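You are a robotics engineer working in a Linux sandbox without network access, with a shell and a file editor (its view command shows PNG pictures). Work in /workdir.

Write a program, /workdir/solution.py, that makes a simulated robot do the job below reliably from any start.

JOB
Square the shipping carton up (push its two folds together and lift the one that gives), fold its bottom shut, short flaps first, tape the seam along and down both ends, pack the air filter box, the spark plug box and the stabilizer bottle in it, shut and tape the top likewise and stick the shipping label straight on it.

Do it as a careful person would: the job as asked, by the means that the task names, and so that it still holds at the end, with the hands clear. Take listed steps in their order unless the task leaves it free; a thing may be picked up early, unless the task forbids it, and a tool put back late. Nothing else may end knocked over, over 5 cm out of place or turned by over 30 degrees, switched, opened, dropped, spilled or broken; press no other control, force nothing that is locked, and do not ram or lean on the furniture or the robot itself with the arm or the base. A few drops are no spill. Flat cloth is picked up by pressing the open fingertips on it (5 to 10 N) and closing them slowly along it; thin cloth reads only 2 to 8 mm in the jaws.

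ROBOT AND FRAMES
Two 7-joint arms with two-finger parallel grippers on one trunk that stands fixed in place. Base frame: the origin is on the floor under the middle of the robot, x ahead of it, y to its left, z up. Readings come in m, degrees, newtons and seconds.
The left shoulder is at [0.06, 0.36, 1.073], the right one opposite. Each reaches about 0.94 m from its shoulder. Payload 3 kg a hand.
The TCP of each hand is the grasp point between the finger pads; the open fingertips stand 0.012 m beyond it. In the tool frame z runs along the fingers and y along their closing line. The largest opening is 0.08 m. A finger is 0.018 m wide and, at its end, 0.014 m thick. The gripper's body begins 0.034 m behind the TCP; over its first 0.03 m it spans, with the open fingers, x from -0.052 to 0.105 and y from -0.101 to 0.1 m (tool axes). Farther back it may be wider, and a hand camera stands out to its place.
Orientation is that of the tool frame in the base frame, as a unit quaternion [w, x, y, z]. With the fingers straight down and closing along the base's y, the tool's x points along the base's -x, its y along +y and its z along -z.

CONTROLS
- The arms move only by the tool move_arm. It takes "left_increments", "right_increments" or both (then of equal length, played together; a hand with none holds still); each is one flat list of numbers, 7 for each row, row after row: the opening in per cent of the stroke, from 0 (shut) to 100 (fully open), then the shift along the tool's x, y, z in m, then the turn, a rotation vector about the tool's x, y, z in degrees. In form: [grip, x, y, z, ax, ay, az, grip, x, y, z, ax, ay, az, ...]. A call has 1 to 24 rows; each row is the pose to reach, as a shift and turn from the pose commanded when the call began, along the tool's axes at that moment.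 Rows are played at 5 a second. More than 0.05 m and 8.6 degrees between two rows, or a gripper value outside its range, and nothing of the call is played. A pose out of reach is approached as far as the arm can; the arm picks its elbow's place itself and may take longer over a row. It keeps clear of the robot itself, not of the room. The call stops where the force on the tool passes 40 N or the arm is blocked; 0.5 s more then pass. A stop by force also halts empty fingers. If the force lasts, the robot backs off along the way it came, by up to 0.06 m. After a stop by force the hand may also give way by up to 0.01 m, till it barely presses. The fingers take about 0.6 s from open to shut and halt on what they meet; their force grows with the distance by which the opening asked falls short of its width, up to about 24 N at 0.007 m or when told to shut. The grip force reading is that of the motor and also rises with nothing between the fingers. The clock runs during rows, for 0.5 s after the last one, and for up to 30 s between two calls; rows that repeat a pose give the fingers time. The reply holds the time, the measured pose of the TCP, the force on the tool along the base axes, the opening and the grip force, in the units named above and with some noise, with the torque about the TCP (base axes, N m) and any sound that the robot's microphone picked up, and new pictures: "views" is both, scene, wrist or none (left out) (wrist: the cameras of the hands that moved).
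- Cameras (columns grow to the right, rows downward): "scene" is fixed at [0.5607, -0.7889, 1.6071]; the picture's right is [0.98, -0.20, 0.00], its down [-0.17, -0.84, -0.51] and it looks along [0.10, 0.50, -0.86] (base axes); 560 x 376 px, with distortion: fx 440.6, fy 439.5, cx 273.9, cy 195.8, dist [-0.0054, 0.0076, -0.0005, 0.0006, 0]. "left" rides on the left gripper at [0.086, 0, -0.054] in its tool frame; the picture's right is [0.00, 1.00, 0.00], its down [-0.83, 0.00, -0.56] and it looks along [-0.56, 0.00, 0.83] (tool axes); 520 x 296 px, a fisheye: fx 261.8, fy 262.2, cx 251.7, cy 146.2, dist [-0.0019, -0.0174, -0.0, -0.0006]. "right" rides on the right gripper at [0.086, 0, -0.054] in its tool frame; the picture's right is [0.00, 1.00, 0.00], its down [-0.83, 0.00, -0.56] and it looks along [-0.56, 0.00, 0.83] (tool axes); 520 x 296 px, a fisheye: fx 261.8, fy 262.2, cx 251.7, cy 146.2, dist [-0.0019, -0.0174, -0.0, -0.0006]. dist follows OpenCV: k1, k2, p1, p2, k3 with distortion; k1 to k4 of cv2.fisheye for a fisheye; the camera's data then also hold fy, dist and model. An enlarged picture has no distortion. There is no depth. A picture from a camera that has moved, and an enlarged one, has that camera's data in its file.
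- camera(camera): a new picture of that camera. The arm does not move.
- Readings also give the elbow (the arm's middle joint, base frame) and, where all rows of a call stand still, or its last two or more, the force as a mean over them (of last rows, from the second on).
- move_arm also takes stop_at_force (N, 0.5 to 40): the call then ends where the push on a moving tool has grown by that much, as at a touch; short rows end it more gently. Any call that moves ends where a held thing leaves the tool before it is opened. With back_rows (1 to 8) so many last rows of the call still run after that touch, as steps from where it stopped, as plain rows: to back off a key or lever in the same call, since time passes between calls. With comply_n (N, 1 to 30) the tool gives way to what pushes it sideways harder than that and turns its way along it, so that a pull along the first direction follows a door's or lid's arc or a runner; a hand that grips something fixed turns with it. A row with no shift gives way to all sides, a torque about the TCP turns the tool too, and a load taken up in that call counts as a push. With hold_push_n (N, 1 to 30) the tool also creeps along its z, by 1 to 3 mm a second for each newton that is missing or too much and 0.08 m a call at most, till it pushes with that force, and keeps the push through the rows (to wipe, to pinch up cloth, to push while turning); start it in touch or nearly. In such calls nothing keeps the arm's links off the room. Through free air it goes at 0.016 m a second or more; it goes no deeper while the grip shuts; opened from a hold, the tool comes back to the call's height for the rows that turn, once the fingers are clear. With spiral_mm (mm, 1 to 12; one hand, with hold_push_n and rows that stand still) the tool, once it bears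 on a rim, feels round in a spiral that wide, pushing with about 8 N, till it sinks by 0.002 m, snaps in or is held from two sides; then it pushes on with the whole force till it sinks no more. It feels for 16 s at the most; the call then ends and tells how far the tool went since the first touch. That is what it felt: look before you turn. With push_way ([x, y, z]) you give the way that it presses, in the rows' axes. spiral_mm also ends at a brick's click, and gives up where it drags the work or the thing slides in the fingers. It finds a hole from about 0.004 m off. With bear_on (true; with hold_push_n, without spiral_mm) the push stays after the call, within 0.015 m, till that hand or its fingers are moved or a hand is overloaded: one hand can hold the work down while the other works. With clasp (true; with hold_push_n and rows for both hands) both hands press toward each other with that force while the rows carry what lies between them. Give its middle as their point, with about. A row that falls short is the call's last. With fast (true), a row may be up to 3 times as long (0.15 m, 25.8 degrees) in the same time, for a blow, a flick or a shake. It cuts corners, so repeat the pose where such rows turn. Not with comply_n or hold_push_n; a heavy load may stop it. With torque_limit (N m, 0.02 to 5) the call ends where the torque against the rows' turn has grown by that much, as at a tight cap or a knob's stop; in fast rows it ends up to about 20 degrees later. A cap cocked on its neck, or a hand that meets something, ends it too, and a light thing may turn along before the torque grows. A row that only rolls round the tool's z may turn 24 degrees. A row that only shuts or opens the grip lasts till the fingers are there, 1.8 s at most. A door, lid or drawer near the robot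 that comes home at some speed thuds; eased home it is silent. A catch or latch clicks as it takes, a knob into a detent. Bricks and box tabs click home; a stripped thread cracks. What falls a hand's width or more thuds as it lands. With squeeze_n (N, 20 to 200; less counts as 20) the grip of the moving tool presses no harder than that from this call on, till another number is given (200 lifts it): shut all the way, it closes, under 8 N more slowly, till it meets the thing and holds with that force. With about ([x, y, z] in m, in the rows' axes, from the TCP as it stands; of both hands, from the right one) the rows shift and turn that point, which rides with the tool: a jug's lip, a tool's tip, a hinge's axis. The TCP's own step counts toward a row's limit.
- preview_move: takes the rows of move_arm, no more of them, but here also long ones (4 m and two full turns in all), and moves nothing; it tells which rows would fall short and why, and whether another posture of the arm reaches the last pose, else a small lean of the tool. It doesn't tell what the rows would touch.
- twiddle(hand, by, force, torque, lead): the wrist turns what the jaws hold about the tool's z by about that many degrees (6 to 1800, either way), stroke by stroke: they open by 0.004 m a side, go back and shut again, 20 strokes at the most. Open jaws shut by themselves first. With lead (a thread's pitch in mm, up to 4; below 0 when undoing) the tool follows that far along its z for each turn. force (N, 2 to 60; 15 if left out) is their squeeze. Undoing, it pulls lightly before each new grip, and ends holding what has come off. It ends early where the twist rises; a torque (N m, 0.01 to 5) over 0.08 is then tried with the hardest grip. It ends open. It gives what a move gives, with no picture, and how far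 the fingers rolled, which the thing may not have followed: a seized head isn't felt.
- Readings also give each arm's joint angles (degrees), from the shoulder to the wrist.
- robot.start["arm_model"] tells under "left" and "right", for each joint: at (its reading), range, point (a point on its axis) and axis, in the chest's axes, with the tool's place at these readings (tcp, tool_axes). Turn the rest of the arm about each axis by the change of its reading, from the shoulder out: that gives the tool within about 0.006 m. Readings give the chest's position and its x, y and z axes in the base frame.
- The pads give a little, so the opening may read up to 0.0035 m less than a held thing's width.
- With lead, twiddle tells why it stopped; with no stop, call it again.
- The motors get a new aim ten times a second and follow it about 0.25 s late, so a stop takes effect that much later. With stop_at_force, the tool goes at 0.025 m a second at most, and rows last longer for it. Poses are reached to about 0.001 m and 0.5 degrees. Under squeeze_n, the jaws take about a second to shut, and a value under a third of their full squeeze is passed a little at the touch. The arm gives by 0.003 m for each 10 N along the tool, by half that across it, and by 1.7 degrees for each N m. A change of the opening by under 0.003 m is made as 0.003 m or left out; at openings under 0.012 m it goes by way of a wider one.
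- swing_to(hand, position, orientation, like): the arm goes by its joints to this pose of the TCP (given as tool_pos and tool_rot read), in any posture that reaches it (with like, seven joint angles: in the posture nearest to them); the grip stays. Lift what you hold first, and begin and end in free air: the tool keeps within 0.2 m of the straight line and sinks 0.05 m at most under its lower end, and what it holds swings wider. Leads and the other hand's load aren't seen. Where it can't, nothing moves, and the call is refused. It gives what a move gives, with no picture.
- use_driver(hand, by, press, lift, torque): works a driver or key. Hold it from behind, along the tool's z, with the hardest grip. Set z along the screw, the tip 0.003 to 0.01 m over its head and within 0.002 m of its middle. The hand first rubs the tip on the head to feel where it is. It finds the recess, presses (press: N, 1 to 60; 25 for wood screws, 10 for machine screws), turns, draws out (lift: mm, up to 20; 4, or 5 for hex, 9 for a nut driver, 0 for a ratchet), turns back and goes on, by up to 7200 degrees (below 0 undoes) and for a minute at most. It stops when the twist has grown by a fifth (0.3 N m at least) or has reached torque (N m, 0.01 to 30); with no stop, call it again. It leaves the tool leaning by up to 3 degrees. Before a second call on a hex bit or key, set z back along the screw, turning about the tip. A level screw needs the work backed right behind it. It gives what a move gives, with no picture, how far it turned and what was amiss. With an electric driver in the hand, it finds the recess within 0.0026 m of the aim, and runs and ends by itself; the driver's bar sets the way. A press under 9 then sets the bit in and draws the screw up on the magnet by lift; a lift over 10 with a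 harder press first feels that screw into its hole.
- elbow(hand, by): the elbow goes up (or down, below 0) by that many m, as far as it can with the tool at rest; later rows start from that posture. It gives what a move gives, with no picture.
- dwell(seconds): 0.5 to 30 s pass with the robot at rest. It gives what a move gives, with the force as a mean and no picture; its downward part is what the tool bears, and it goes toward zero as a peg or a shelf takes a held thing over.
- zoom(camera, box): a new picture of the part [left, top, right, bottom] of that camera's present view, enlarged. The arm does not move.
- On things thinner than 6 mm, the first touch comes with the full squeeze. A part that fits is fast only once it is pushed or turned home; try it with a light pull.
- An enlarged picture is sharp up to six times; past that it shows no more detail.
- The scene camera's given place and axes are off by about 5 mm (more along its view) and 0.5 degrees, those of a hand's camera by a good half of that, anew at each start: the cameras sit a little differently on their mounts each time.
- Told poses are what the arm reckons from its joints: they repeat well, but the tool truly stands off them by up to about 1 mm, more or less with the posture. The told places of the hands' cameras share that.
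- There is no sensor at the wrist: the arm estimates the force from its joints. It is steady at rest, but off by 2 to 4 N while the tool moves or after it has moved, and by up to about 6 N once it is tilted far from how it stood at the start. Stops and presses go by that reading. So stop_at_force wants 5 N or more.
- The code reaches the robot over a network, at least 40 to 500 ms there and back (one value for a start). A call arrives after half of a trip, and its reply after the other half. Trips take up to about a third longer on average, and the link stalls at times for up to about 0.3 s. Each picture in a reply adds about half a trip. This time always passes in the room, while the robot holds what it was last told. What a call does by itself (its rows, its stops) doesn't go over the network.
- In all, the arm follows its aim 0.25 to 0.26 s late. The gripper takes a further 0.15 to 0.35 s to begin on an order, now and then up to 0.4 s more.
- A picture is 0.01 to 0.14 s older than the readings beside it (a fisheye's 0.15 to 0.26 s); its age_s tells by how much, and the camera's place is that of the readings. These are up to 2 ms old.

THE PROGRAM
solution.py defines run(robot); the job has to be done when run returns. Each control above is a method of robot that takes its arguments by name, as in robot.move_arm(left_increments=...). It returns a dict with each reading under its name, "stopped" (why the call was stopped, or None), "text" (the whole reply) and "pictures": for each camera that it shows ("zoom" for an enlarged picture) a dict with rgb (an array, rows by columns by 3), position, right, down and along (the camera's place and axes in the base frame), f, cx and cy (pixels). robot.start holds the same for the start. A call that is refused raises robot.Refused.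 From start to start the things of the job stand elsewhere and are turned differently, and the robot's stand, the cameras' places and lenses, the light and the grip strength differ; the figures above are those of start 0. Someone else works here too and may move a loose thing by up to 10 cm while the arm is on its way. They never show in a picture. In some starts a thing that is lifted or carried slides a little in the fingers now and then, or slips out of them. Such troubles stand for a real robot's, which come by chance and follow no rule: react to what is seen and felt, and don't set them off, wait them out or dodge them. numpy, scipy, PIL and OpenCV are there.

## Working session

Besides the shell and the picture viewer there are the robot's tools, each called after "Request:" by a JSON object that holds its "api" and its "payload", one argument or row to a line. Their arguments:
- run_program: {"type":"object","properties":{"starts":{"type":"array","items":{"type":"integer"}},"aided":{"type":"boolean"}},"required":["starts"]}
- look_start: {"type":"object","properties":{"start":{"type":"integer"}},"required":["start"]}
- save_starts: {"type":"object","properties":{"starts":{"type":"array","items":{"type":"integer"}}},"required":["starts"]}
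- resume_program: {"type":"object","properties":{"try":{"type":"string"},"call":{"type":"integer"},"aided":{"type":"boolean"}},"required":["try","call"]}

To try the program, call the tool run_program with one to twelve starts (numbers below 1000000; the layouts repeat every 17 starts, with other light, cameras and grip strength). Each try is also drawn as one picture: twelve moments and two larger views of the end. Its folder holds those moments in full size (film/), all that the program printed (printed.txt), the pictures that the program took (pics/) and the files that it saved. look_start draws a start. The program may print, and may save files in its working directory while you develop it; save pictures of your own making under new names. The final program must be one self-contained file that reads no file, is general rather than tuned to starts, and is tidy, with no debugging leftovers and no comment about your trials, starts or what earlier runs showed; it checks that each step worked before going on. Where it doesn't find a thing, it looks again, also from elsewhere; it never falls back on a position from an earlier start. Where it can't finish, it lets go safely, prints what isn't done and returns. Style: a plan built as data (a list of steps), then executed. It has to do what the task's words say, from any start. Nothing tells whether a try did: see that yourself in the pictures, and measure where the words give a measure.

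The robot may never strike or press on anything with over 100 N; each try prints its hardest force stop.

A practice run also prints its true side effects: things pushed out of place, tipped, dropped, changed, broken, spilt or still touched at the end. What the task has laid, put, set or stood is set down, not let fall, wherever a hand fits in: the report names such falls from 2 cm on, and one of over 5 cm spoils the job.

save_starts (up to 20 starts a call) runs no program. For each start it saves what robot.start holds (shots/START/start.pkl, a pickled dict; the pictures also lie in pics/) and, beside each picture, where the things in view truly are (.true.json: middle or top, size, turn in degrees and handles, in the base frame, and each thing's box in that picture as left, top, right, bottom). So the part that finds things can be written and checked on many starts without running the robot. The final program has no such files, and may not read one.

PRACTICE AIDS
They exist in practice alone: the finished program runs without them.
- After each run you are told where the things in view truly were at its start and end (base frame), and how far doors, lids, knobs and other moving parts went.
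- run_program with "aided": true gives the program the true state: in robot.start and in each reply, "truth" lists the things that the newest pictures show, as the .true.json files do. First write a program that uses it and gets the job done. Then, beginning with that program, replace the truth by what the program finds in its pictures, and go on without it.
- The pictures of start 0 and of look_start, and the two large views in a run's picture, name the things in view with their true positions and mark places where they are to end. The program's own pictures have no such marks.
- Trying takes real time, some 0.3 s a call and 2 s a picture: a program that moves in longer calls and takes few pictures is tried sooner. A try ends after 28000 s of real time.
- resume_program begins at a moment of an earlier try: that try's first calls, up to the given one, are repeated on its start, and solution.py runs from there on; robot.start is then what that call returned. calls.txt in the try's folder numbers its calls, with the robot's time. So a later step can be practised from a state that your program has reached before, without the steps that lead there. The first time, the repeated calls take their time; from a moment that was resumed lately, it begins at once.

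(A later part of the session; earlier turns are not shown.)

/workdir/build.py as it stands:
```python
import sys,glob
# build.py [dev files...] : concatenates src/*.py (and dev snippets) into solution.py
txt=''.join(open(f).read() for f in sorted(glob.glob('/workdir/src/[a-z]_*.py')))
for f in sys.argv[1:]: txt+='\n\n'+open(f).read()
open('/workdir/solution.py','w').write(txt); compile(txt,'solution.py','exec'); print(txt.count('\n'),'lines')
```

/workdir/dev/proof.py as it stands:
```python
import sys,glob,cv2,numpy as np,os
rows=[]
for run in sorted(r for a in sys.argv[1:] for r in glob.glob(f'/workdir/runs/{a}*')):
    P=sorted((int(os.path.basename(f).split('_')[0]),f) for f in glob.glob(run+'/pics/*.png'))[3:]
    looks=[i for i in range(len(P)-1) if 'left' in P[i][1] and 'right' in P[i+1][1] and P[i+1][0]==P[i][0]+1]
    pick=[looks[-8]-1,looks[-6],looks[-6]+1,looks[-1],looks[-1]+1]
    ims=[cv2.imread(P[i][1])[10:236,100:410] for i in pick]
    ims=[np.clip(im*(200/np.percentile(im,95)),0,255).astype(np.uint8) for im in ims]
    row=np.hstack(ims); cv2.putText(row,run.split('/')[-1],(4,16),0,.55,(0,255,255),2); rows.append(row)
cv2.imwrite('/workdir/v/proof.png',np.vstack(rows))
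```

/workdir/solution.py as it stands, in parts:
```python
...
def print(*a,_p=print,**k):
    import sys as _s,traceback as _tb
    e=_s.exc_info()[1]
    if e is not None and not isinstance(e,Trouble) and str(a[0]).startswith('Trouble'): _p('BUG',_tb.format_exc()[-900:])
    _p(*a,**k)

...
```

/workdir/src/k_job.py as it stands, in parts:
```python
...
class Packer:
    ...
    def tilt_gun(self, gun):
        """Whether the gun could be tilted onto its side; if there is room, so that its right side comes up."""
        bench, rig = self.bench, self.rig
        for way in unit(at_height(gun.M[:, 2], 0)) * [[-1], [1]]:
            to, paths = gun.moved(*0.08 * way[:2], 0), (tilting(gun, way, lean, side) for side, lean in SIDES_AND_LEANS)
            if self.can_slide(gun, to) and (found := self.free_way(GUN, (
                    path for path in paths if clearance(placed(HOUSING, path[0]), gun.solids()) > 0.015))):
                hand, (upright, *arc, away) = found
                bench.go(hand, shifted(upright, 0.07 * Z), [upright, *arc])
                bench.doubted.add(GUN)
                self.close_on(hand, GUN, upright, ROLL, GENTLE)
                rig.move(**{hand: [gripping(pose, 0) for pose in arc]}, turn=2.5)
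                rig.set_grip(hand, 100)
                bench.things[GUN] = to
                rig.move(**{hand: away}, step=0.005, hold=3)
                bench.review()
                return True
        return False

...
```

```bash
cd /workdir && sed -i 's/gun.solids()) > 0.015))):/gun.solids()) > 0.012))):/' src/k_job.py && python3 build.py && cat > dev/lint.py <<'E'
import ast,re,collections
t=open('/workdir/solution.py').read(); tree=ast.parse(t); cnt=collections.Counter(re.findall(r'[A-Za-z_]\w*',t))
names=set()
for n in ast.walk(tree):
    if isinstance(n,(ast.FunctionDef,ast.ClassDef)): names.add(n.name)
    if isinstance(n,ast.Name) and isinstance(n.ctx,ast.Store): names.add(n.id)
    if isinstance(n,ast.Attribute) and isinstance(n.ctx,ast.Store): names.add(n.attr)
    if isinstance(n,ast.alias): names.add((n.asname or n.name).split('.')[0])
    if isinstance(n,ast.arg): names.add(n.arg)
import builtins
print('unused',[n for n in names if cnt[n]<2],'undefined',{n.id for n in ast.walk(tree) if isinstance(n,ast.Name)}-names-set(dir(builtins)))
print([l for l in t.splitlines() if re.search(r'\bopen\(|pickle|truth|imwrite|\.save\(|print\(|trial|debug|TODO',l)])
E
python3 dev/lint.py; rm -rf bak/src_124; cp -r src bak/src_124; cp solution.py bak/solution_124.py
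```

```text
2475 lines
unused [] undefined {'refusal', 'trouble'}
['        print("Not done: " + "; ".join(step.goal for step in undone) if undone else "Done.")', '                print(f"Trouble with \'{step.goal}\': {trouble}")']
```

Request:
{"api": "run_program", "payload": {
  "starts": [88,89,90,91,92,93]
}}

```text
start 88: the program ran to its end; ended at 1427 s after 564 calls; force stops 0; side effects: none; picture: runs/124_start88/film.png
truly, at the start (base frame, m): shipping carton middle [0.76, -0.18, 0.742], turned -90.0 degrees; air filter box middle [0.668, 0.095, 0.756], turned -101.0 degrees; shipping carton inside top [0.715, -0.18, 0.818], turned -90.0 degrees; spark plug box middle [0.765, 0.059, 0.753], turned 130.0 degrees; stabilizer bottle middle [0.778, 0.201, 0.779], turned 17.0 degrees; shipping label middle [0.9, 0.075, 0.815], turned -90.0 degrees; shipping carton back bottom flap middle [0.671, -0.33, 0.751], turned to 0.0 degrees (shut 90.0, open 0.0); shipping carton front bottom flap middle [0.671, -0.18, 0.742], turned to 0.0 degrees (shut 90.0, open 0.0); shipping carton left bottom flap middle [0.675, -0.145, 0.748], turned to 0.0 degrees (shut 90.0, open 0.0); shipping carton back wall middle [0.76, -0.33, 0.751], turned to 178.0 degrees (shut 90.0, open 0.0); shipping carton left wall middle [0.76, -0.145, 0.748], turned to 2.0 degrees (shut 90.0, open 0.0); shipping carton left top flap middle [0.845, -0.145, 0.748], turned to 0.0 degrees (shut 90.0, open 0.0); shipping carton back top flap middle [0.849, -0.33, 0.751], turned to 0.0 degrees (shut 90.0, open 0.0); shipping carton front top flap middle [0.849, -0.18, 0.742], turned to 0.0 degrees (shut 90.0, open 0.0)
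truly, at the end (base frame, m): shipping carton middle [0.691, -0.176, 0.792], turned 0.0 degrees; shipping label middle [0.691, -0.219, 0.845], turned -90.0 degrees
truly, parts that move: shipping carton back bottom flap turns from 90 (shut) to 0 (open) degrees: 0 at the start, -0.4 to 90.3 on the way, 90 at the end; shipping carton front bottom flap turns from 90 (shut) to 0 (open) degrees: 0 at the start, -1.7 to 90.3 on the way, 90 at the end; shipping carton left bottom flap turns from 90 (shut) to 0 (open) degrees: 0 at the start, 0 to 141 on the way, 89.7 at the end; shipping carton back wall turns from 90 (shut) to 0 (open) degrees: 178 at the start, 45.1 to 178 on the way, 90.4 at the end; shipping carton left wall turns from 90 (shut) to 0 (open) degrees: 2 at the start, 2 to 134.9 on the way, 89.6 at the end; shipping carton left top flap turns from 90 (shut) to 0 (open) degrees: 0 at the start, -84.2 to 140.2 on the way, 90 at the end; shipping carton back top flap turns from 90 (shut) to 0 (open) degrees: 0 at the start, -88 to 90.3 on the way, 90.2 at the end; shipping carton front top flap turns from 90 (shut) to 0 (open) degrees: 0 at the start, -86.6 to 90.3 on the way, 90.3 at the end
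Trouble with 'tape the bottom seam': the right arm stopped short (stopped in row 6 (right hand): the held thing left the tool; the commanded pose is now the measured one)
Trouble with 'pack the air filter box': the air filter box is not between the jaws
Trouble with 'pack the spark plug box': the spark plug box has slid in the jaws
Trouble with 'pack the spark plug box': the spark plug box has slid in the jaws
Trouble with 'pack the stabilizer bottle': the left arm stopped short (stopped in row 4 (left hand): the held thing left the tool; the commanded pose is now the measured one)
Done.

start 89: the program ran to its end; ended at 1321 s after 496 calls; force stops 0; side effects: none; picture: runs/124_start89/film.png
truly, at the start (base frame, m): shipping carton middle [0.713, -0.357, 0.742], turned -77.0 degrees; air filter box middle [0.696, -0.135, 0.756], turned 172.0 degrees; shipping carton inside top [0.669, -0.367, 0.818], turned -77.0 degrees; spark plug box middle [0.712, 0.063, 0.753], turned 16.0 degrees; stabilizer bottle middle [0.631, -0.03, 0.779], turned -91.0 degrees; shipping label middle [0.829, -0.072, 0.815], turned -114.0 degrees; shipping carton left bottom flap middle [0.622, -0.341, 0.748], turned to 0.0 degrees (shut 90.0, open 0.0); shipping carton front bottom flap middle [0.626, -0.377, 0.742], turned to 0.0 degrees (shut 90.0, open 0.0); shipping carton left wall middle [0.705, -0.322, 0.748], turned to 2.0 degrees (shut 90.0, open 0.0); shipping carton back bottom flap middle [0.66, -0.523, 0.751], turned to 0.0 degrees (shut 90.0, open 0.0); shipping carton right bottom flap middle [0.672, -0.556, 0.744], turned to -0.0 degrees (shut 90.0, open 0.0); shipping carton back wall middle [0.747, -0.503, 0.751], turned to 178.0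 degrees (shut 90.0, open 0.0); shipping carton left top flap middle [0.788, -0.303, 0.748], turned to 0.0 degrees (shut 90.0, open 0.0); shipping carton front top flap middle [0.799, -0.337, 0.742], turned to 0.0 degrees (shut 90.0, open 0.0); shipping carton right wall middle [0.754, -0.537, 0.744], turned to 2.0 degrees (shut 90.0, open 0.0)
truly, at the end (base frame, m): shipping carton middle [0.648, -0.175, 0.792], turned 6.0 degrees; shipping label middle [0.653, -0.217, 0.845], turned -84.0 degrees; pawl block middle [0.69, 0.415, 0.748], turned -90.0 degrees
truly, parts that move: shipping carton left bottom flap turns from 90 (shut) to 0 (open) degrees: 0 at the start, 0 to 140.7 on the way, 89.7 at the end; shipping carton front bottom flap turns from 90 (shut) to 0 (open) degrees: 0 at the start, -1.9 to 90.3 on the way, 90 at the end; shipping carton left wall turns from 90 (shut) to 0 (open) degrees: 2 at the start, 2 to 135 on the way, 89.5 at the end; shipping carton back bottom flap turns from 90 (shut) to 0 (open) degrees: 0 at the start, -1.2 to 90.3 on the way, 90 at the end; shipping carton right bottom flap turns from 90 (shut) to 0 (open) degrees: -0 at the start, -0 to 141.8 on the way, 89.7 at the end; shipping carton back wall turns from 90 (shut) to 0 (open) degrees: 178 at the start, 45 to 178 on the way, 90.5 at the end; shipping carton left top flap turns from 90 (shut) to 0 (open) degrees: 0 at the start, -83.5 to 140.4 on the way, 90 at the end; shipping carton front top flap turns from 90 (shut) to 0 (open) degrees: 0 at the start, -86.5 to 90.3 on the way, 90.3 at the end
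Trouble with 'lay the flat carton straight': could not lay the flat carton straight
Done.

start 90: the program ran to its end; ended at 1199 s after 485 calls; force stops 0; side effects: none; picture: runs/124_start90/film.png
truly, at the start (base frame, m): shipping carton middle [0.759, -0.254, 0.742], turned -94.0 degrees; air filter box middle [0.601, 0.07, 0.756], turned 82.0 degrees; shipping carton inside top [0.715, -0.251, 0.818], turned -94.0 degrees; spark plug box middle [0.604, -0.158, 0.753], turned -117.0 degrees; stabilizer bottle middle [0.753, 0.153, 0.779], turned 19.0 degrees; shipping label middle [0.748, 0.01, 0.815], turned -66.0 degrees; label feeder middle [0.772, 0.021, 0.777], turned -66.0 degrees; shipping carton back bottom flap middle [0.659, -0.397, 0.751], turned to 0.0 degrees (shut 90.0, open 0.0); shipping carton front bottom flap middle [0.671, -0.247, 0.742], turned to 0.0 degrees (shut 90.0, open 0.0); shipping carton left bottom flap middle [0.677, -0.212, 0.748], turned to 0.0 degrees (shut 90.0, open 0.0); shipping carton right bottom flap middle [0.66, -0.432, 0.744], turned to -0.0 degrees (shut 90.0, open 0.0); shipping carton back wall middle [0.748, -0.403, 0.751], turned to 178.0 degrees (shut 90.0, open 0.0); shipping carton left wall middle [0.762, -0.219, 0.748], turned to 2.0 degrees (shut 90.0, open 0.0)
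truly, at the end (base frame, m): shipping carton middle [0.65, -0.194, 0.792], turned 0.0 degrees; shipping label middle [0.65, -0.235, 0.845], turned -90.0 degrees; pawl block middle [0.69, 0.515, 0.748], turned -90.0 degrees
truly, parts that move: shipping carton back bottom flap turns from 90 (shut) to 0 (open) degrees: 0 at the start, -1.5 to 90.3 on the way, 90 at the end; shipping carton front bottom flap turns from 90 (shut) to 0 (open) degrees: 0 at the start, -1.8 to 90.3 on the way, 90 at the end; shipping carton left bottom flap turns from 90 (shut) to 0 (open) degrees: 0 at the start, 0 to 142.3 on the way, 89.7 at the end; shipping carton right bottom flap turns from 90 (shut) to 0 (open) degrees: -0 at the start, -0 to 141.9 on the way, 89.7 at the end; shipping carton back wall turns from 90 (shut) to 0 (open) degrees: 178 at the start, 45 to 178 on the way, 90.8 at the end; shipping carton left wall turns from 90 (shut) to 0 (open) degrees: 2 at the start, 2 to 135 on the way, 89.2 at the end; shipping carton right wall turns from 90 (shut) to 0 (open) degrees: 2 at the start, 2 to 135 on the way, 89.2 at the end; shipping carton back top flap turns from 90 (shut) to 0 (open) degrees: 0 at the start, -87.6 to 90.3 on the way, 90.2 at the end
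Trouble with 'clear a place to work': the right arm stopped short (stopped in row 6 (right hand): the held thing left the tool; the commanded pose is now the measured one)
Trouble with 'clear a place to work': the right arm stopped short (stopped in row 15 (right hand): the held thing left the tool; the commanded pose is now the measured one)
Done.

start 91: the program ran to its end; ended at 1186 s after 450 calls; force stops 0; side effects: none; picture: runs/124_start91/film.png
truly, at the start (base frame, m): shipping carton middle [0.748, -0.185, 0.742], turned -98.0 degrees; air filter box middle [0.638, 0.186, 0.756], turned 140.0 degrees; shipping carton inside top [0.704, -0.179, 0.818], turned -98.0 degrees; spark plug box middle [0.739, 0.068, 0.753], turned -42.0 degrees; stabilizer bottle middle [0.746, 0.226, 0.779], turned 20.0 degrees; shipping label middle [0.85, 0.075, 0.815], turned -90.0 degrees; shipping carton back bottom flap middle [0.639, -0.322, 0.751], turned to 0.0 degrees (shut 90.0, open 0.0); shipping carton front bottom flap middle [0.66, -0.173, 0.742], turned to 0.0 degrees (shut 90.0, open 0.0); shipping carton left bottom flap middle [0.669, -0.139, 0.748], turned to 0.0 degrees (shut 90.0, open 0.0); shipping carton right bottom flap middle [0.638, -0.357, 0.744], turned to -0.0 degrees (shut 90.0, open 0.0); shipping carton back wall middle [0.727, -0.334, 0.751], turned to 178.0 degrees (shut 90.0, open 0.0); shipping carton left wall middle [0.753, -0.151, 0.748], turned to 2.0 degrees (shut 90.0, open 0.0); shipping carton right wall middle [0.722, -0.369, 0.744], turned to 2.0 degrees (shut 90.0, open 0.0); shipping carton back top flap middle [0.815, -0.346, 0.751], turned to 0.0 degrees (shut 90.0, open 0.0); shipping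 carton front top flap middle [0.836, -0.198, 0.742], turned to 0.0 degrees (shut 90.0, open 0.0); shipping carton left top flap middle [0.837, -0.163, 0.748], turned to 0.0 degrees (shut 90.0, open 0.0)
truly, at the end (base frame, m): shipping carton middle [0.653, -0.151, 0.792], turned 6.0 degrees; shipping label middle [0.657, -0.194, 0.845], turned -85.0 degrees
truly, parts that move: shipping carton back bottom flap turns from 90 (shut) to 0 (open) degrees: 0 at the start, 0 to 90.3 on the way, 90 at the end; shipping carton front bottom flap turns from 90 (shut) to 0 (open) degrees: 0 at the start, -1.2 to 90.3 on the way, 90 at the end; shipping carton left bottom flap turns from 90 (shut) to 0 (open) degrees: 0 at the start, 0 to 139.3 on the way, 89.7 at the end; shipping carton right bottom flap turns from 90 (shut) to 0 (open) degrees: -0 at the start, -0 to 142.5 on the way, 89.7 at the end; shipping carton back wall turns from 90 (shut) to 0 (open) degrees: 178 at the start, 45 to 178 on the way, 90.1 at the end; shipping carton left wall turns from 90 (shut) to 0 (open) degrees: 2 at the start, 2 to 135 on the way, 89.9 at the end; shipping carton right wall turns from 90 (shut) to 0 (open) degrees: 2 at the start, 2 to 135 on the way, 89.9 at the end; shipping carton back top flap turns from 90 (shut) to 0 (open) degrees: 0 at the start, -87.3 to 90.3 on the way, 90.2 at the end
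Done.

start 92: the program ran to its end; ended at 1215 s after 483 calls; force stops 0; side effects: spark plug box was let fall 2 cm into its place; picture: runs/124_start92/film.png
truly, at the start (base frame, m): shipping carton middle [0.756, -0.314, 0.742], turned -94.0 degrees; air filter box middle [0.677, -0.052, 0.756], turned -168.0 degrees; shipping carton inside top [0.711, -0.31, 0.818], turned -94.0 degrees; spark plug box middle [0.717, -0.132, 0.753], turned -174.0 degrees; stabilizer bottle middle [0.655, 0.087, 0.779], turned 89.0 degrees; shipping label middle [0.876, -0.012, 0.815], turned -94.0 degrees; shipping carton front bottom flap middle [0.667, -0.307, 0.742], turned to 0.0 degrees (shut 90.0, open 0.0); shipping carton left bottom flap middle [0.674, -0.272, 0.748], turned to 0.0 degrees (shut 90.0, open 0.0); shipping carton back bottom flap middle [0.656, -0.457, 0.751], turned to 0.0 degrees (shut 90.0, open 0.0); shipping carton right bottom flap middle [0.658, -0.492, 0.744], turned to -0.0 degrees (shut 90.0, open 0.0); shipping carton left wall middle [0.758, -0.279, 0.748], turned to 2.0 degrees (shut 90.0, open 0.0); shipping carton back wall middle [0.745, -0.463, 0.751], turned to 178.0 degrees (shut 90.0, open 0.0); label feeder middle [0.902, -0.014, 0.777], turned -94.0 degrees; shipping carton right wall middle [0.742, -0.498, 0.744], turned to 2.0 degrees (shut 90.0, open 0.0)
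truly, at the end (base frame, m): shipping carton middle [0.656, -0.172, 0.792], turned 4.0 degrees; shipping label middle [0.657, -0.213, 0.845], turned -86.0 degrees; pawl block middle [0.69, 0.465, 0.748], turned -90.0 degrees
truly, parts that move: shipping carton front bottom flap turns from 90 (shut) to 0 (open) degrees: 0 at the start, -0.9 to 90.3 on the way, 90 at the end; shipping carton left bottom flap turns from 90 (shut) to 0 (open) degrees: 0 at the start, 0 to 143.3 on the way, 89.7 at the end; shipping carton back bottom flap turns from 90 (shut) to 0 (open) degrees: 0 at the start, 0 to 90.3 on the way, 90 at the end; shipping carton right bottom flap turns from 90 (shut) to 0 (open) degrees: -0 at the start, -0 to 141.4 on the way, 89.7 at the end; shipping carton left wall turns from 90 (shut) to 0 (open) degrees: 2 at the start, 2 to 135 on the way, 89.6 at the end; shipping carton back wall turns from 90 (shut) to 0 (open) degrees: 178 at the start, 45 to 178 on the way, 90.4 at the end; shipping carton right wall turns from 90 (shut) to 0 (open) degrees: 2 at the start, 2 to 135 on the way, 89.6 at the end; shipping carton left top flap turns from 90 (shut) to 0 (open) degrees: 0 at the start, -83.7 to 141.1 on the way, 90 at the end
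Trouble with 'lay the flat carton straight': could not lay the flat carton straight
Trouble with 'raise the long top flaps': the left and right arm stopped short (stopped in row 12 (left hand): the arm was blocked (arm near the other arm); the commanded pose is now the measured one)
Done.

start 93: the program ran to its end; ended at 1285 s after 521 calls; force stops 0; side effects: none; picture: runs/124_start93/film.png
truly, at the start (base frame, m): shipping carton middle [0.682, -0.176, 0.742], turned -83.0 degrees; air filter box middle [0.781, 0.136, 0.756], turned 147.0 degrees; shipping carton inside top [0.638, -0.182, 0.818], turned -83.0 degrees; spark plug box middle [0.687, 0.017, 0.753], turned -120.0 degrees; stabilizer bottle middle [0.896, 0.199, 0.779], turned -169.0 degrees; shipping label middle [0.902, 0.042, 0.815], turned -87.0 degrees; shipping carton back bottom flap middle [0.612, -0.336, 0.751], turned to 0.0 degrees (shut 90.0, open 0.0); shipping carton back wall middle [0.7, -0.325, 0.751], turned to 178.0 degrees (shut 90.0, open 0.0); shipping carton front bottom flap middle [0.594, -0.187, 0.742], turned to 0.0 degrees (shut 90.0, open 0.0); shipping carton left bottom flap middle [0.594, -0.152, 0.748], turned to 0.0 degrees (shut 90.0, open 0.0); shipping carton back top flap middle [0.788, -0.314, 0.751], turned to 0.0 degrees (shut 90.0, open 0.0); shipping carton left wall middle [0.678, -0.141, 0.748], turned to 2.0 degrees (shut 90.0, open 0.0); shipping carton front top flap middle [0.77, -0.166, 0.742], turned to 0.0 degrees (shut 90.0, open 0.0); shipping carton left top flap middle [0.762, -0.131, 0.748], turned to 0.0 degrees (shut 90.0, open 0.0)
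truly, at the end (base frame, m): shipping carton middle [0.68, -0.162, 0.792], turned 0.0 degrees; shipping label middle [0.68, -0.204, 0.845], turned -90.0 degrees
truly, parts that move: shipping carton back bottom flap turns from 90 (shut) to 0 (open) degrees: 0 at the start, 0 to 90.3 on the way, 90 at the end; shipping carton back wall turns from 90 (shut) to 0 (open) degrees: 178 at the start, 45.2 to 178 on the way, 90.5 at the end; shipping carton front bottom flap turns from 90 (shut) to 0 (open) degrees: 0 at the start, -1 to 90.3 on the way, 90 at the end; shipping carton left bottom flap turns from 90 (shut) to 0 (open) degrees: 0 at the start, 0 to 140.3 on the way, 89.7 at the end; shipping carton back top flap turns from 90 (shut) to 0 (open) degrees: 0 at the start, -86.4 to 90.3 on the way, 90.2 at the end; shipping carton left wall turns from 90 (shut) to 0 (open) degrees: 2 at the start, 2 to 134.8 on the way, 89.5 at the end; shipping carton front top flap turns from 90 (shut) to 0 (open) degrees: 0 at the start, -87.2 to 90.3 on the way, 90.3 at the end; shipping carton left top flap turns from 90 (shut) to 0 (open) degrees: 0 at the start, -82.7 to 141 on the way, 90 at the end
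Trouble with 'pack the spark plug box': the right arm stopped short (stopped in row 4 (right hand): the held thing left the tool; the commanded pose is now the measured one)
Trouble with 'pack the spark plug box': the spark plug box is not between the jaws
Done.
```

```bash
cd /workdir; python3 dev/proof.py 124_; cp v/proof.png v/proof124.png; python3 dev/walls.py 124_
```

```text
124_start88 0.74 tails mm [57, 57]
124_start89 0.64 tails mm [58, 57]
124_start90 0.69 tails mm [60, 60]
124_start91 0.65 tails mm [60, 58]
124_start92 0.71 tails mm [59, 59]
124_start93 0.7 tails mm [58, 58]
```

View /workdir/v/proof124.png

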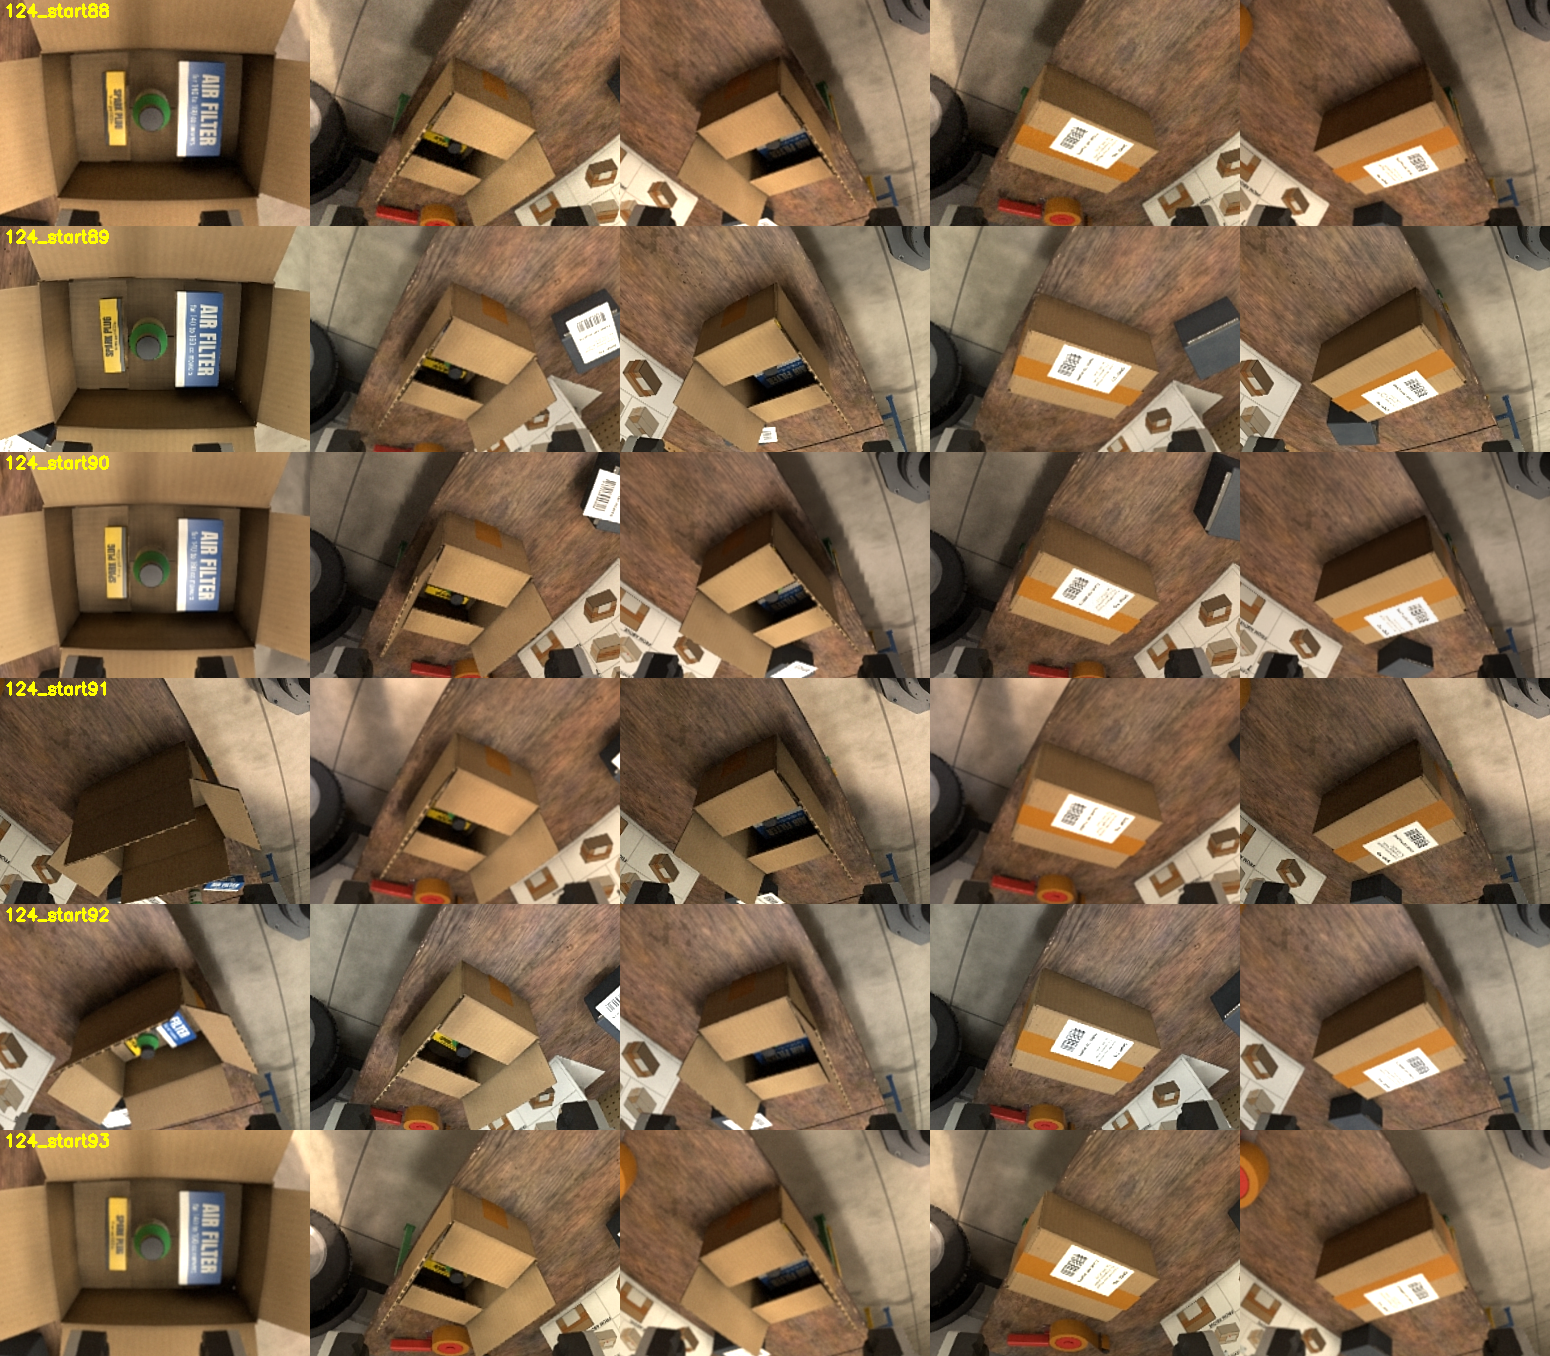

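Request:
{"api": "run_program", "payload": {
  "starts": [94,95,96,100,102,103]
}}

```text
start 94: the program ran to its end; ended at 1241 s after 483 calls; force stops 0; side effects: none; picture: runs/125_start94/film.png
truly, at the start (base frame, m): shipping carton middle [0.694, -0.316, 0.742], turned -73.0 degrees; air filter box middle [0.688, -0.075, 0.756], turned 94.0 degrees; shipping carton inside top [0.652, -0.33, 0.818], turned -73.0 degrees; spark plug box middle [0.92, -0.175, 0.753], turned -134.0 degrees; stabilizer bottle middle [0.676, 0.045, 0.779], turned -7.0 degrees; shipping label middle [0.79, 0.017, 0.815], turned -82.0 degrees; shipping carton front bottom flap middle [0.609, -0.343, 0.742], turned to 0.0 degrees (shut 90.0, open 0.0); shipping carton left bottom flap middle [0.603, -0.308, 0.748], turned to 0.0 degrees (shut 90.0, open 0.0); shipping carton back bottom flap middle [0.654, -0.486, 0.751], turned to 0.0 degrees (shut 90.0, open 0.0); shipping carton left wall middle [0.684, -0.283, 0.748], turned to 2.0 degrees (shut 90.0, open 0.0); label feeder middle [0.816, 0.021, 0.777], turned -82.0 degrees; shipping carton back wall middle [0.739, -0.459, 0.751], turned to 178.0 degrees (shut 90.0, open 0.0); shipping carton left top flap middle [0.765, -0.258, 0.748], turned to 0.0 degrees (shut 90.0, open 0.0); shipping carton front top flap middle [0.779, -0.29, 0.742], turned to 0.0 degrees (shut 90.0, open 0.0)
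truly, at the end (base frame, m): shipping carton middle [0.692, -0.172, 0.792], turned 0.0 degrees; shipping label middle [0.692, -0.213, 0.845], turned -90.0 degrees
truly, parts that move: shipping carton front bottom flap turns from 90 (shut) to 0 (open) degrees: 0 at the start, -1.4 to 90.3 on the way, 90 at the end; shipping carton left bottom flap turns from 90 (shut) to 0 (open) degrees: 0 at the start, 0 to 139.9 on the way, 89.7 at the end; shipping carton back bottom flap turns from 90 (shut) to 0 (open) degrees: 0 at the start, 0 to 90.3 on the way, 90 at the end; shipping carton left wall turns from 90 (shut) to 0 (open) degrees: 2 at the start, 2 to 134.9 on the way, 89.9 at the end; shipping carton back wall turns from 90 (shut) to 0 (open) degrees: 178 at the start, 45.1 to 178 on the way, 90.1 at the end; shipping carton left top flap turns from 90 (shut) to 0 (open) degrees: 0 at the start, -84 to 140.9 on the way, 90 at the end; shipping carton front top flap turns from 90 (shut) to 0 (open) degrees: 0 at the start, -87.4 to 90.3 on the way, 90.3 at the end; shipping carton back top flap turns from 90 (shut) to 0 (open) degrees: 0 at the start, -87.2 to 90.3 on the way, 90.2 at the end
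Done.

start 95: the program ran to its end; ended at 1181 s after 466 calls; force stops 0; side effects: none; picture: runs/125_start95/film.png
truly, at the start (base frame, m): shipping carton middle [0.71, -0.28, 0.742], turned -90.0 degrees; air filter box middle [0.805, 0.106, 0.756], turned 30.0 degrees; shipping carton inside top [0.665, -0.28, 0.818], turned -90.0 degrees; spark plug box middle [0.739, -0.017, 0.753], turned -20.0 degrees; stabilizer bottle middle [0.67, 0.096, 0.779], turned -91.0 degrees; shipping label middle [0.85, -0.025, 0.815], turned -90.0 degrees; shipping carton back bottom flap middle [0.621, -0.43, 0.751], turned to 0.0 degrees (shut 90.0, open 0.0); shipping carton front bottom flap middle [0.621, -0.28, 0.742], turned to 0.0 degrees (shut 90.0, open 0.0); shipping carton left bottom flap middle [0.625, -0.245, 0.748], turned to 0.0 degrees (shut 90.0, open 0.0); shipping carton back wall middle [0.71, -0.43, 0.751], turned to 178.0 degrees (shut 90.0, open 0.0); shipping carton left wall middle [0.71, -0.245, 0.748], turned to 2.0 degrees (shut 90.0, open 0.0); shipping carton back top flap middle [0.799, -0.43, 0.751], turned to 0.0 degrees (shut 90.0, open 0.0); shipping carton front top flap middle [0.799, -0.28, 0.742], turned to 0.0 degrees (shut 90.0, open 0.0); shipping carton left top flap middle [0.795, -0.245, 0.748], turned to 0.0 degrees (shut 90.0, open 0.0)
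truly, at the end (base frame, m): shipping carton middle [0.651, -0.184, 0.792], turned 5.0 degrees; shipping label middle [0.655, -0.226, 0.845], turned -84.0 degrees; pawl block middle [0.69, 0.465, 0.748], turned -90.0 degrees
truly, parts that move: shipping carton back bottom flap turns from 90 (shut) to 0 (open) degrees: 0 at the start, 0 to 90.3 on the way, 90 at the end; shipping carton front bottom flap turns from 90 (shut) to 0 (open) degrees: 0 at the start, -1.1 to 90.3 on the way, 90 at the end; shipping carton left bottom flap turns from 90 (shut) to 0 (open) degrees: 0 at the start, 0 to 140.9 on the way, 89.7 at the end; shipping carton back wall turns from 90 (shut) to 0 (open) degrees: 178 at the start, 45 to 178 on the way, 90.4 at the end; shipping carton left wall turns from 90 (shut) to 0 (open) degrees: 2 at the start, 2 to 135 on the way, 89.6 at the end; shipping carton back top flap turns from 90 (shut) to 0 (open) degrees: 0 at the start, -86.9 to 90.3 on the way, 90.2 at the end; shipping carton front top flap turns from 90 (shut) to 0 (open) degrees: 0 at the start, -86.8 to 90.3 on the way, 90.3 at the end; shipping carton left top flap turns from 90 (shut) to 0 (open) degrees: 0 at the start, -83.8 to 140.4 on the way, 90 at the end
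Done.

start 96: the program ran to its end; ended at 1431 s after 505 calls; force stops 0; side effects: none; picture: runs/125_start96/film.png
truly, at the start (base frame, m): shipping carton middle [0.765, -0.272, 0.742], turned -90.0 degrees; air filter box middle [0.619, -0.006, 0.756], turned -98.0 degrees; shipping carton inside top [0.72, -0.272, 0.818], turned -90.0 degrees; spark plug box middle [0.728, 0.009, 0.753], turned 105.0 degrees; stabilizer bottle middle [0.73, 0.1, 0.779], turned -145.0 degrees; shipping label middle [0.852, 0.109, 0.815], turned -62.0 degrees; shipping carton front bottom flap middle [0.676, -0.272, 0.742], turned to 0.0 degrees (shut 90.0, open 0.0); shipping carton left bottom flap middle [0.679, -0.237, 0.748], turned to 0.0 degrees (shut 90.0, open 0.0); shipping carton back bottom flap middle [0.676, -0.422, 0.751], turned to 0.0 degrees (shut 90.0, open 0.0); label feeder middle [0.875, 0.121, 0.777], turned -62.0 degrees; shipping carton left wall middle [0.764, -0.237, 0.748], turned to 2.0 degrees (shut 90.0, open 0.0); shipping carton back wall middle [0.765, -0.422, 0.751], turned to 178.0 degrees (shut 90.0, open 0.0)
truly, at the end (base frame, m): shipping carton middle [0.691, -0.174, 0.792], turned 0.0 degrees; shipping label middle [0.688, -0.216, 0.845], turned -90.0 degrees
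truly, parts that move: shipping carton front bottom flap turns from 90 (shut) to 0 (open) degrees: 0 at the start, -1 to 90.3 on the way, 90 at the end; shipping carton left bottom flap turns from 90 (shut) to 0 (open) degrees: 0 at the start, 0 to 139.2 on the way, 89.7 at the end; shipping carton back bottom flap turns from 90 (shut) to 0 (open) degrees: 0 at the start, 0 to 90.3 on the way, 90 at the end; shipping carton left wall turns from 90 (shut) to 0 (open) degrees: 2 at the start, 2 to 134.9 on the way, 89.9 at the end; shipping carton back wall turns from 90 (shut) to 0 (open) degrees: 178 at the start, 45.1 to 178 on the way, 90.1 at the end; shipping carton left top flap turns from 90 (shut) to 0 (open) degrees: 0 at the start, -83.7 to 141.1 on the way, 90 at the end; shipping carton front top flap turns from 90 (shut) to 0 (open) degrees: 0 at the start, -86.9 to 90.3 on the way, 90.3 at the end; shipping carton back top flap turns from 90 (shut) to 0 (open) degrees: 0 at the start, -87.1 to 90.3 on the way, 90.2 at the end
Trouble with 'lay the flat carton straight': could not lay the flat carton straight
Done.

start 100: the program ran to its end; ended at 1171 s after 463 calls; force stops 0; side effects: none; picture: runs/125_start100/film.png
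truly, at the start (base frame, m): shipping carton middle [0.678, -0.276, 0.742], turned -83.0 degrees; air filter box middle [0.661, -0.083, 0.756], turned 178.0 degrees; shipping carton inside top [0.633, -0.281, 0.818], turned -83.0 degrees; spark plug box middle [0.756, 0.088, 0.753], turned 1.0 degrees; stabilizer bottle middle [0.617, -0.005, 0.779], turned 87.0 degrees; shipping label middle [0.792, -0.081, 0.815], turned -84.0 degrees; shipping carton back bottom flap middle [0.608, -0.436, 0.751], turned to 0.0 degrees (shut 90.0, open 0.0); shipping carton front bottom flap middle [0.59, -0.287, 0.742], turned to 0.0 degrees (shut 90.0, open 0.0); shipping carton left bottom flap middle [0.589, -0.251, 0.748], turned to 0.0 degrees (shut 90.0, open 0.0); shipping carton back wall middle [0.696, -0.425, 0.751], turned to 178.0 degrees (shut 90.0, open 0.0); shipping carton left wall middle [0.673, -0.241, 0.748], turned to 2.0 degrees (shut 90.0, open 0.0); label feeder middle [0.817, -0.078, 0.777], turned -84.0 degrees; shipping carton back top flap middle [0.784, -0.414, 0.751], turned to 0.0 degrees (shut 90.0, open 0.0); shipping carton front top flap middle [0.766, -0.265, 0.742], turned to 0.0 degrees (shut 90.0, open 0.0); shipping carton left top flap middle [0.758, -0.231, 0.748], turned to 0.0 degrees (shut 90.0, open 0.0); red tape gun middle [0.766, -0.631, 0.769], turned 21.0 degrees
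truly, at the end (base frame, m): shipping carton middle [0.639, -0.235, 0.792], turned 0.0 degrees; shipping label middle [0.641, -0.276, 0.845], turned -90.0 degrees; shipping carton left top flap middle [0.566, -0.312, 0.839], turned to 90.0 degrees (shut 90.0, open 0.0); shipping carton back top flap middle [0.64, -0.351, 0.843], turned to 90.2 degrees (shut 90.0, open 0.0); shipping carton back wall middle [0.64, -0.389, 0.792], turned to 90.2 degrees (shut 90.0, open 0.0); pawl block middle [0.69, 0.465, 0.748], turned -90.0 degrees; shipping carton left wall middle [0.528, -0.313, 0.792], turned to 89.8 degrees (shut 90.0, open 0.0)
truly, parts that move: shipping carton back bottom flap turns from 90 (shut) to 0 (open) degrees: 0 at the start, 0 to 90.3 on the way, 90 at the end; shipping carton front bottom flap turns from 90 (shut) to 0 (open) degrees: 0 at the start, -0.9 to 90.3 on the way, 90 at the end; shipping carton left bottom flap turns from 90 (shut) to 0 (open) degrees: 0 at the start, 0 to 140.9 on the way, 89.7 at the end; shipping carton back wall turns from 90 (shut) to 0 (open) degrees: 178 at the start, 45 to 178 on the way, 90.2 at the end; shipping carton left wall turns from 90 (shut) to 0 (open) degrees: 2 at the start, 2 to 135 on the way, 89.8 at the end; shipping carton back top flap turns from 90 (shut) to 0 (open) degrees: 0 at the start, -87.5 to 90.3 on the way, 90.2 at the end; shipping carton front top flap turns from 90 (shut) to 0 (open) degrees: 0 at the start, -87 to 90.3 on the way, 90.3 at the end; shipping carton left top flap turns from 90 (shut) to 0 (open) degrees: 0 at the start, -84 to 140.8 on the way, 90 at the end
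Done.

start 102: the program ran to its end; ended at 1126 s after 443 calls; force stops 0; side effects: none; picture: runs/125_start102/film.png
truly, at the start (base frame, m): shipping carton middle [0.63, -0.319, 0.742], turned -74.0 degrees; air filter box middle [0.607, -0.07, 0.756], turned -45.0 degrees; shipping carton inside top [0.587, -0.332, 0.818], turned -74.0 degrees; spark plug box middle [0.814, -0.211, 0.753], turned -126.0 degrees; stabilizer bottle middle [0.684, 0.096, 0.779], turned -14.0 degrees; shipping label middle [0.725, -0.084, 0.815], turned -94.0 degrees; label feeder middle [0.751, -0.086, 0.777], turned -94.0 degrees; shipping carton back bottom flap middle [0.586, -0.488, 0.751], turned to 0.0 degrees (shut 90.0, open 0.0); shipping carton front bottom flap middle [0.544, -0.344, 0.742], turned to 0.0 degrees (shut 90.0, open 0.0); shipping carton left bottom flap middle [0.538, -0.309, 0.748], turned to 0.0 degrees (shut 90.0, open 0.0); shipping carton right bottom flap middle [0.6, -0.521, 0.744], turned to -0.0 degrees (shut 90.0, open 0.0); shipping carton back wall middle [0.671, -0.463, 0.751], turned to 178.0 degrees (shut 90.0, open 0.0); shipping carton left wall middle [0.62, -0.286, 0.748], turned to 2.0 degrees (shut 90.0, open 0.0); shipping carton right wall middle [0.681, -0.497, 0.744], turned to 2.0 degrees (shut 90.0, open 0.0); shipping carton left top flap middle [0.702, -0.262, 0.748], turned to 0.0 degrees (shut 90.0, open 0.0); shipping carton back top flap middle [0.757, -0.439, 0.751], turned to 0.0 degrees (shut 90.0, open 0.0)
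truly, at the end (base frame, m): shipping carton middle [0.637, -0.213, 0.792], turned 1.0 degrees; shipping label middle [0.637, -0.254, 0.845], turned -89.0 degrees; pawl block middle [0.69, 0.465, 0.748], turned -90.0 degrees; shipping carton left top flap middle [0.565, -0.29, 0.839], turned to 90.0 degrees (shut 90.0, open 0.0); shipping carton back top flap middle [0.639, -0.328, 0.843], turned to 90.2 degrees (shut 90.0, open 0.0); shipping carton back wall middle [0.639, -0.366, 0.792], turned to 90.1 degrees (shut 90.0, open 0.0); shipping carton left wall middle [0.526, -0.291, 0.792], turned to 89.9 degrees (shut 90.0, open 0.0)
truly, parts that move: shipping carton back bottom flap turns from 90 (shut) to 0 (open) degrees: 0 at the start, -0.1 to 90.3 on the way, 90 at the end; shipping carton front bottom flap turns from 90 (shut) to 0 (open) degrees: 0 at the start, -1 to 90.3 on the way, 90 at the end; shipping carton left bottom flap turns from 90 (shut) to 0 (open) degrees: 0 at the start, 0 to 140.1 on the way, 89.7 at the end; shipping carton right bottom flap turns from 90 (shut) to 0 (open) degrees: -0 at the start, -0 to 143 on the way, 89.7 at the end; shipping carton back wall turns from 90 (shut) to 0 (open) degrees: 178 at the start, 45 to 178 on the way, 90.1 at the end; shipping carton left wall turns from 90 (shut) to 0 (open) degrees: 2 at the start, 2 to 135 on the way, 89.9 at the end; shipping carton right wall turns from 90 (shut) to 0 (open) degrees: 2 at the start, 2 to 135 on the way, 89.9 at the end; shipping carton left top flap turns from 90 (shut) to 0 (open) degrees: 0 at the start, -83.6 to 141 on the way, 90 at the end
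Done.

start 103: the program ran to its end; ended at 1182 s after 471 calls; force stops 0; side effects: none; picture: runs/125_start103/film.png
truly, at the start (base frame, m): shipping carton middle [0.689, -0.224, 0.742], turned -74.0 degrees; air filter box middle [0.647, 0.08, 0.756], turned 89.0 degrees; shipping carton inside top [0.647, -0.236, 0.818], turned -74.0 degrees; spark plug box middle [0.762, 0.009, 0.753], turned 80.0 degrees; stabilizer bottle middle [0.728, 0.122, 0.779], turned 100.0 degrees; shipping label middle [0.866, 0.068, 0.815], turned -92.0 degrees; shipping carton left bottom flap middle [0.598, -0.213, 0.748], turned to 0.0 degrees (shut 90.0, open 0.0); shipping carton front bottom flap middle [0.604, -0.248, 0.742], turned to 0.0 degrees (shut 90.0, open 0.0); shipping carton left wall middle [0.68, -0.19, 0.748], turned to 2.0 degrees (shut 90.0, open 0.0); shipping carton back bottom flap middle [0.644, -0.392, 0.751], turned to 0.0 degrees (shut 90.0, open 0.0); shipping carton back wall middle [0.73, -0.368, 0.751], turned to 178.0 degrees (shut 90.0, open 0.0); label feeder middle [0.892, 0.067, 0.777], turned -92.0 degrees; shipping carton left top flap middle [0.762, -0.167, 0.748], turned to 0.0 degrees (shut 90.0, open 0.0); shipping carton front top flap middle [0.775, -0.2, 0.742], turned to 0.0 degrees (shut 90.0, open 0.0)
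truly, at the end (base frame, m): shipping carton middle [0.652, -0.151, 0.792], turned 5.0 degrees; shipping label middle [0.658, -0.192, 0.845], turned -85.0 degrees; pawl block middle [0.69, 0.515, 0.748], turned -90.0 degrees
truly, parts that move: shipping carton left bottom flap turns from 90 (shut) to 0 (open) degrees: 0 at the start, 0 to 141.5 on the way, 89.7 at the end; shipping carton front bottom flap turns from 90 (shut) to 0 (open) degrees: 0 at the start, -0.9 to 90.3 on the way, 90 at the end; shipping carton left wall turns from 90 (shut) to 0 (open) degrees: 2 at the start, 2 to 134.7 on the way, 89 at the end; shipping carton back bottom flap turns from 90 (shut) to 0 (open) degrees: 0 at the start, 0 to 90.3 on the way, 90 at the end; shipping carton back wall turns from 90 (shut) to 0 (open) degrees: 178 at the start, 45.3 to 178 on the way, 91 at the end; shipping carton left top flap turns from 90 (shut) to 0 (open) degrees: 0 at the start, -84.7 to 140.9 on the way, 90 at the end; shipping carton front top flap turns from 90 (shut) to 0 (open) degrees: 0 at the start, -87.8 to 90.3 on the way, 90.3 at the end; shipping carton back top flap turns from 90 (shut) to 0 (open) degrees: 0 at the start, -88.5 to 90.3 on the way, 90.2 at the end
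Trouble with 'pack the spark plug box': the spark plug box has slid in the jaws
Done.
```

```bash
cd /workdir; cmp solution.py bak/solution_124.py && echo same; python3 dev/proof.py 125_; cp v/proof.png v/proof125.png; python3 dev/walls.py 125_
```

```text
same
125_start100 0.58 tails mm [57, 56]
125_start102 0.7 tails mm [56, 57]
125_start103 0.68 tails mm [59, 57]
125_start94 0.67 tails mm [59, 57]
125_start95 0.67 tails mm [57, 60]
125_start96 0.69 tails mm [58, 57]
```

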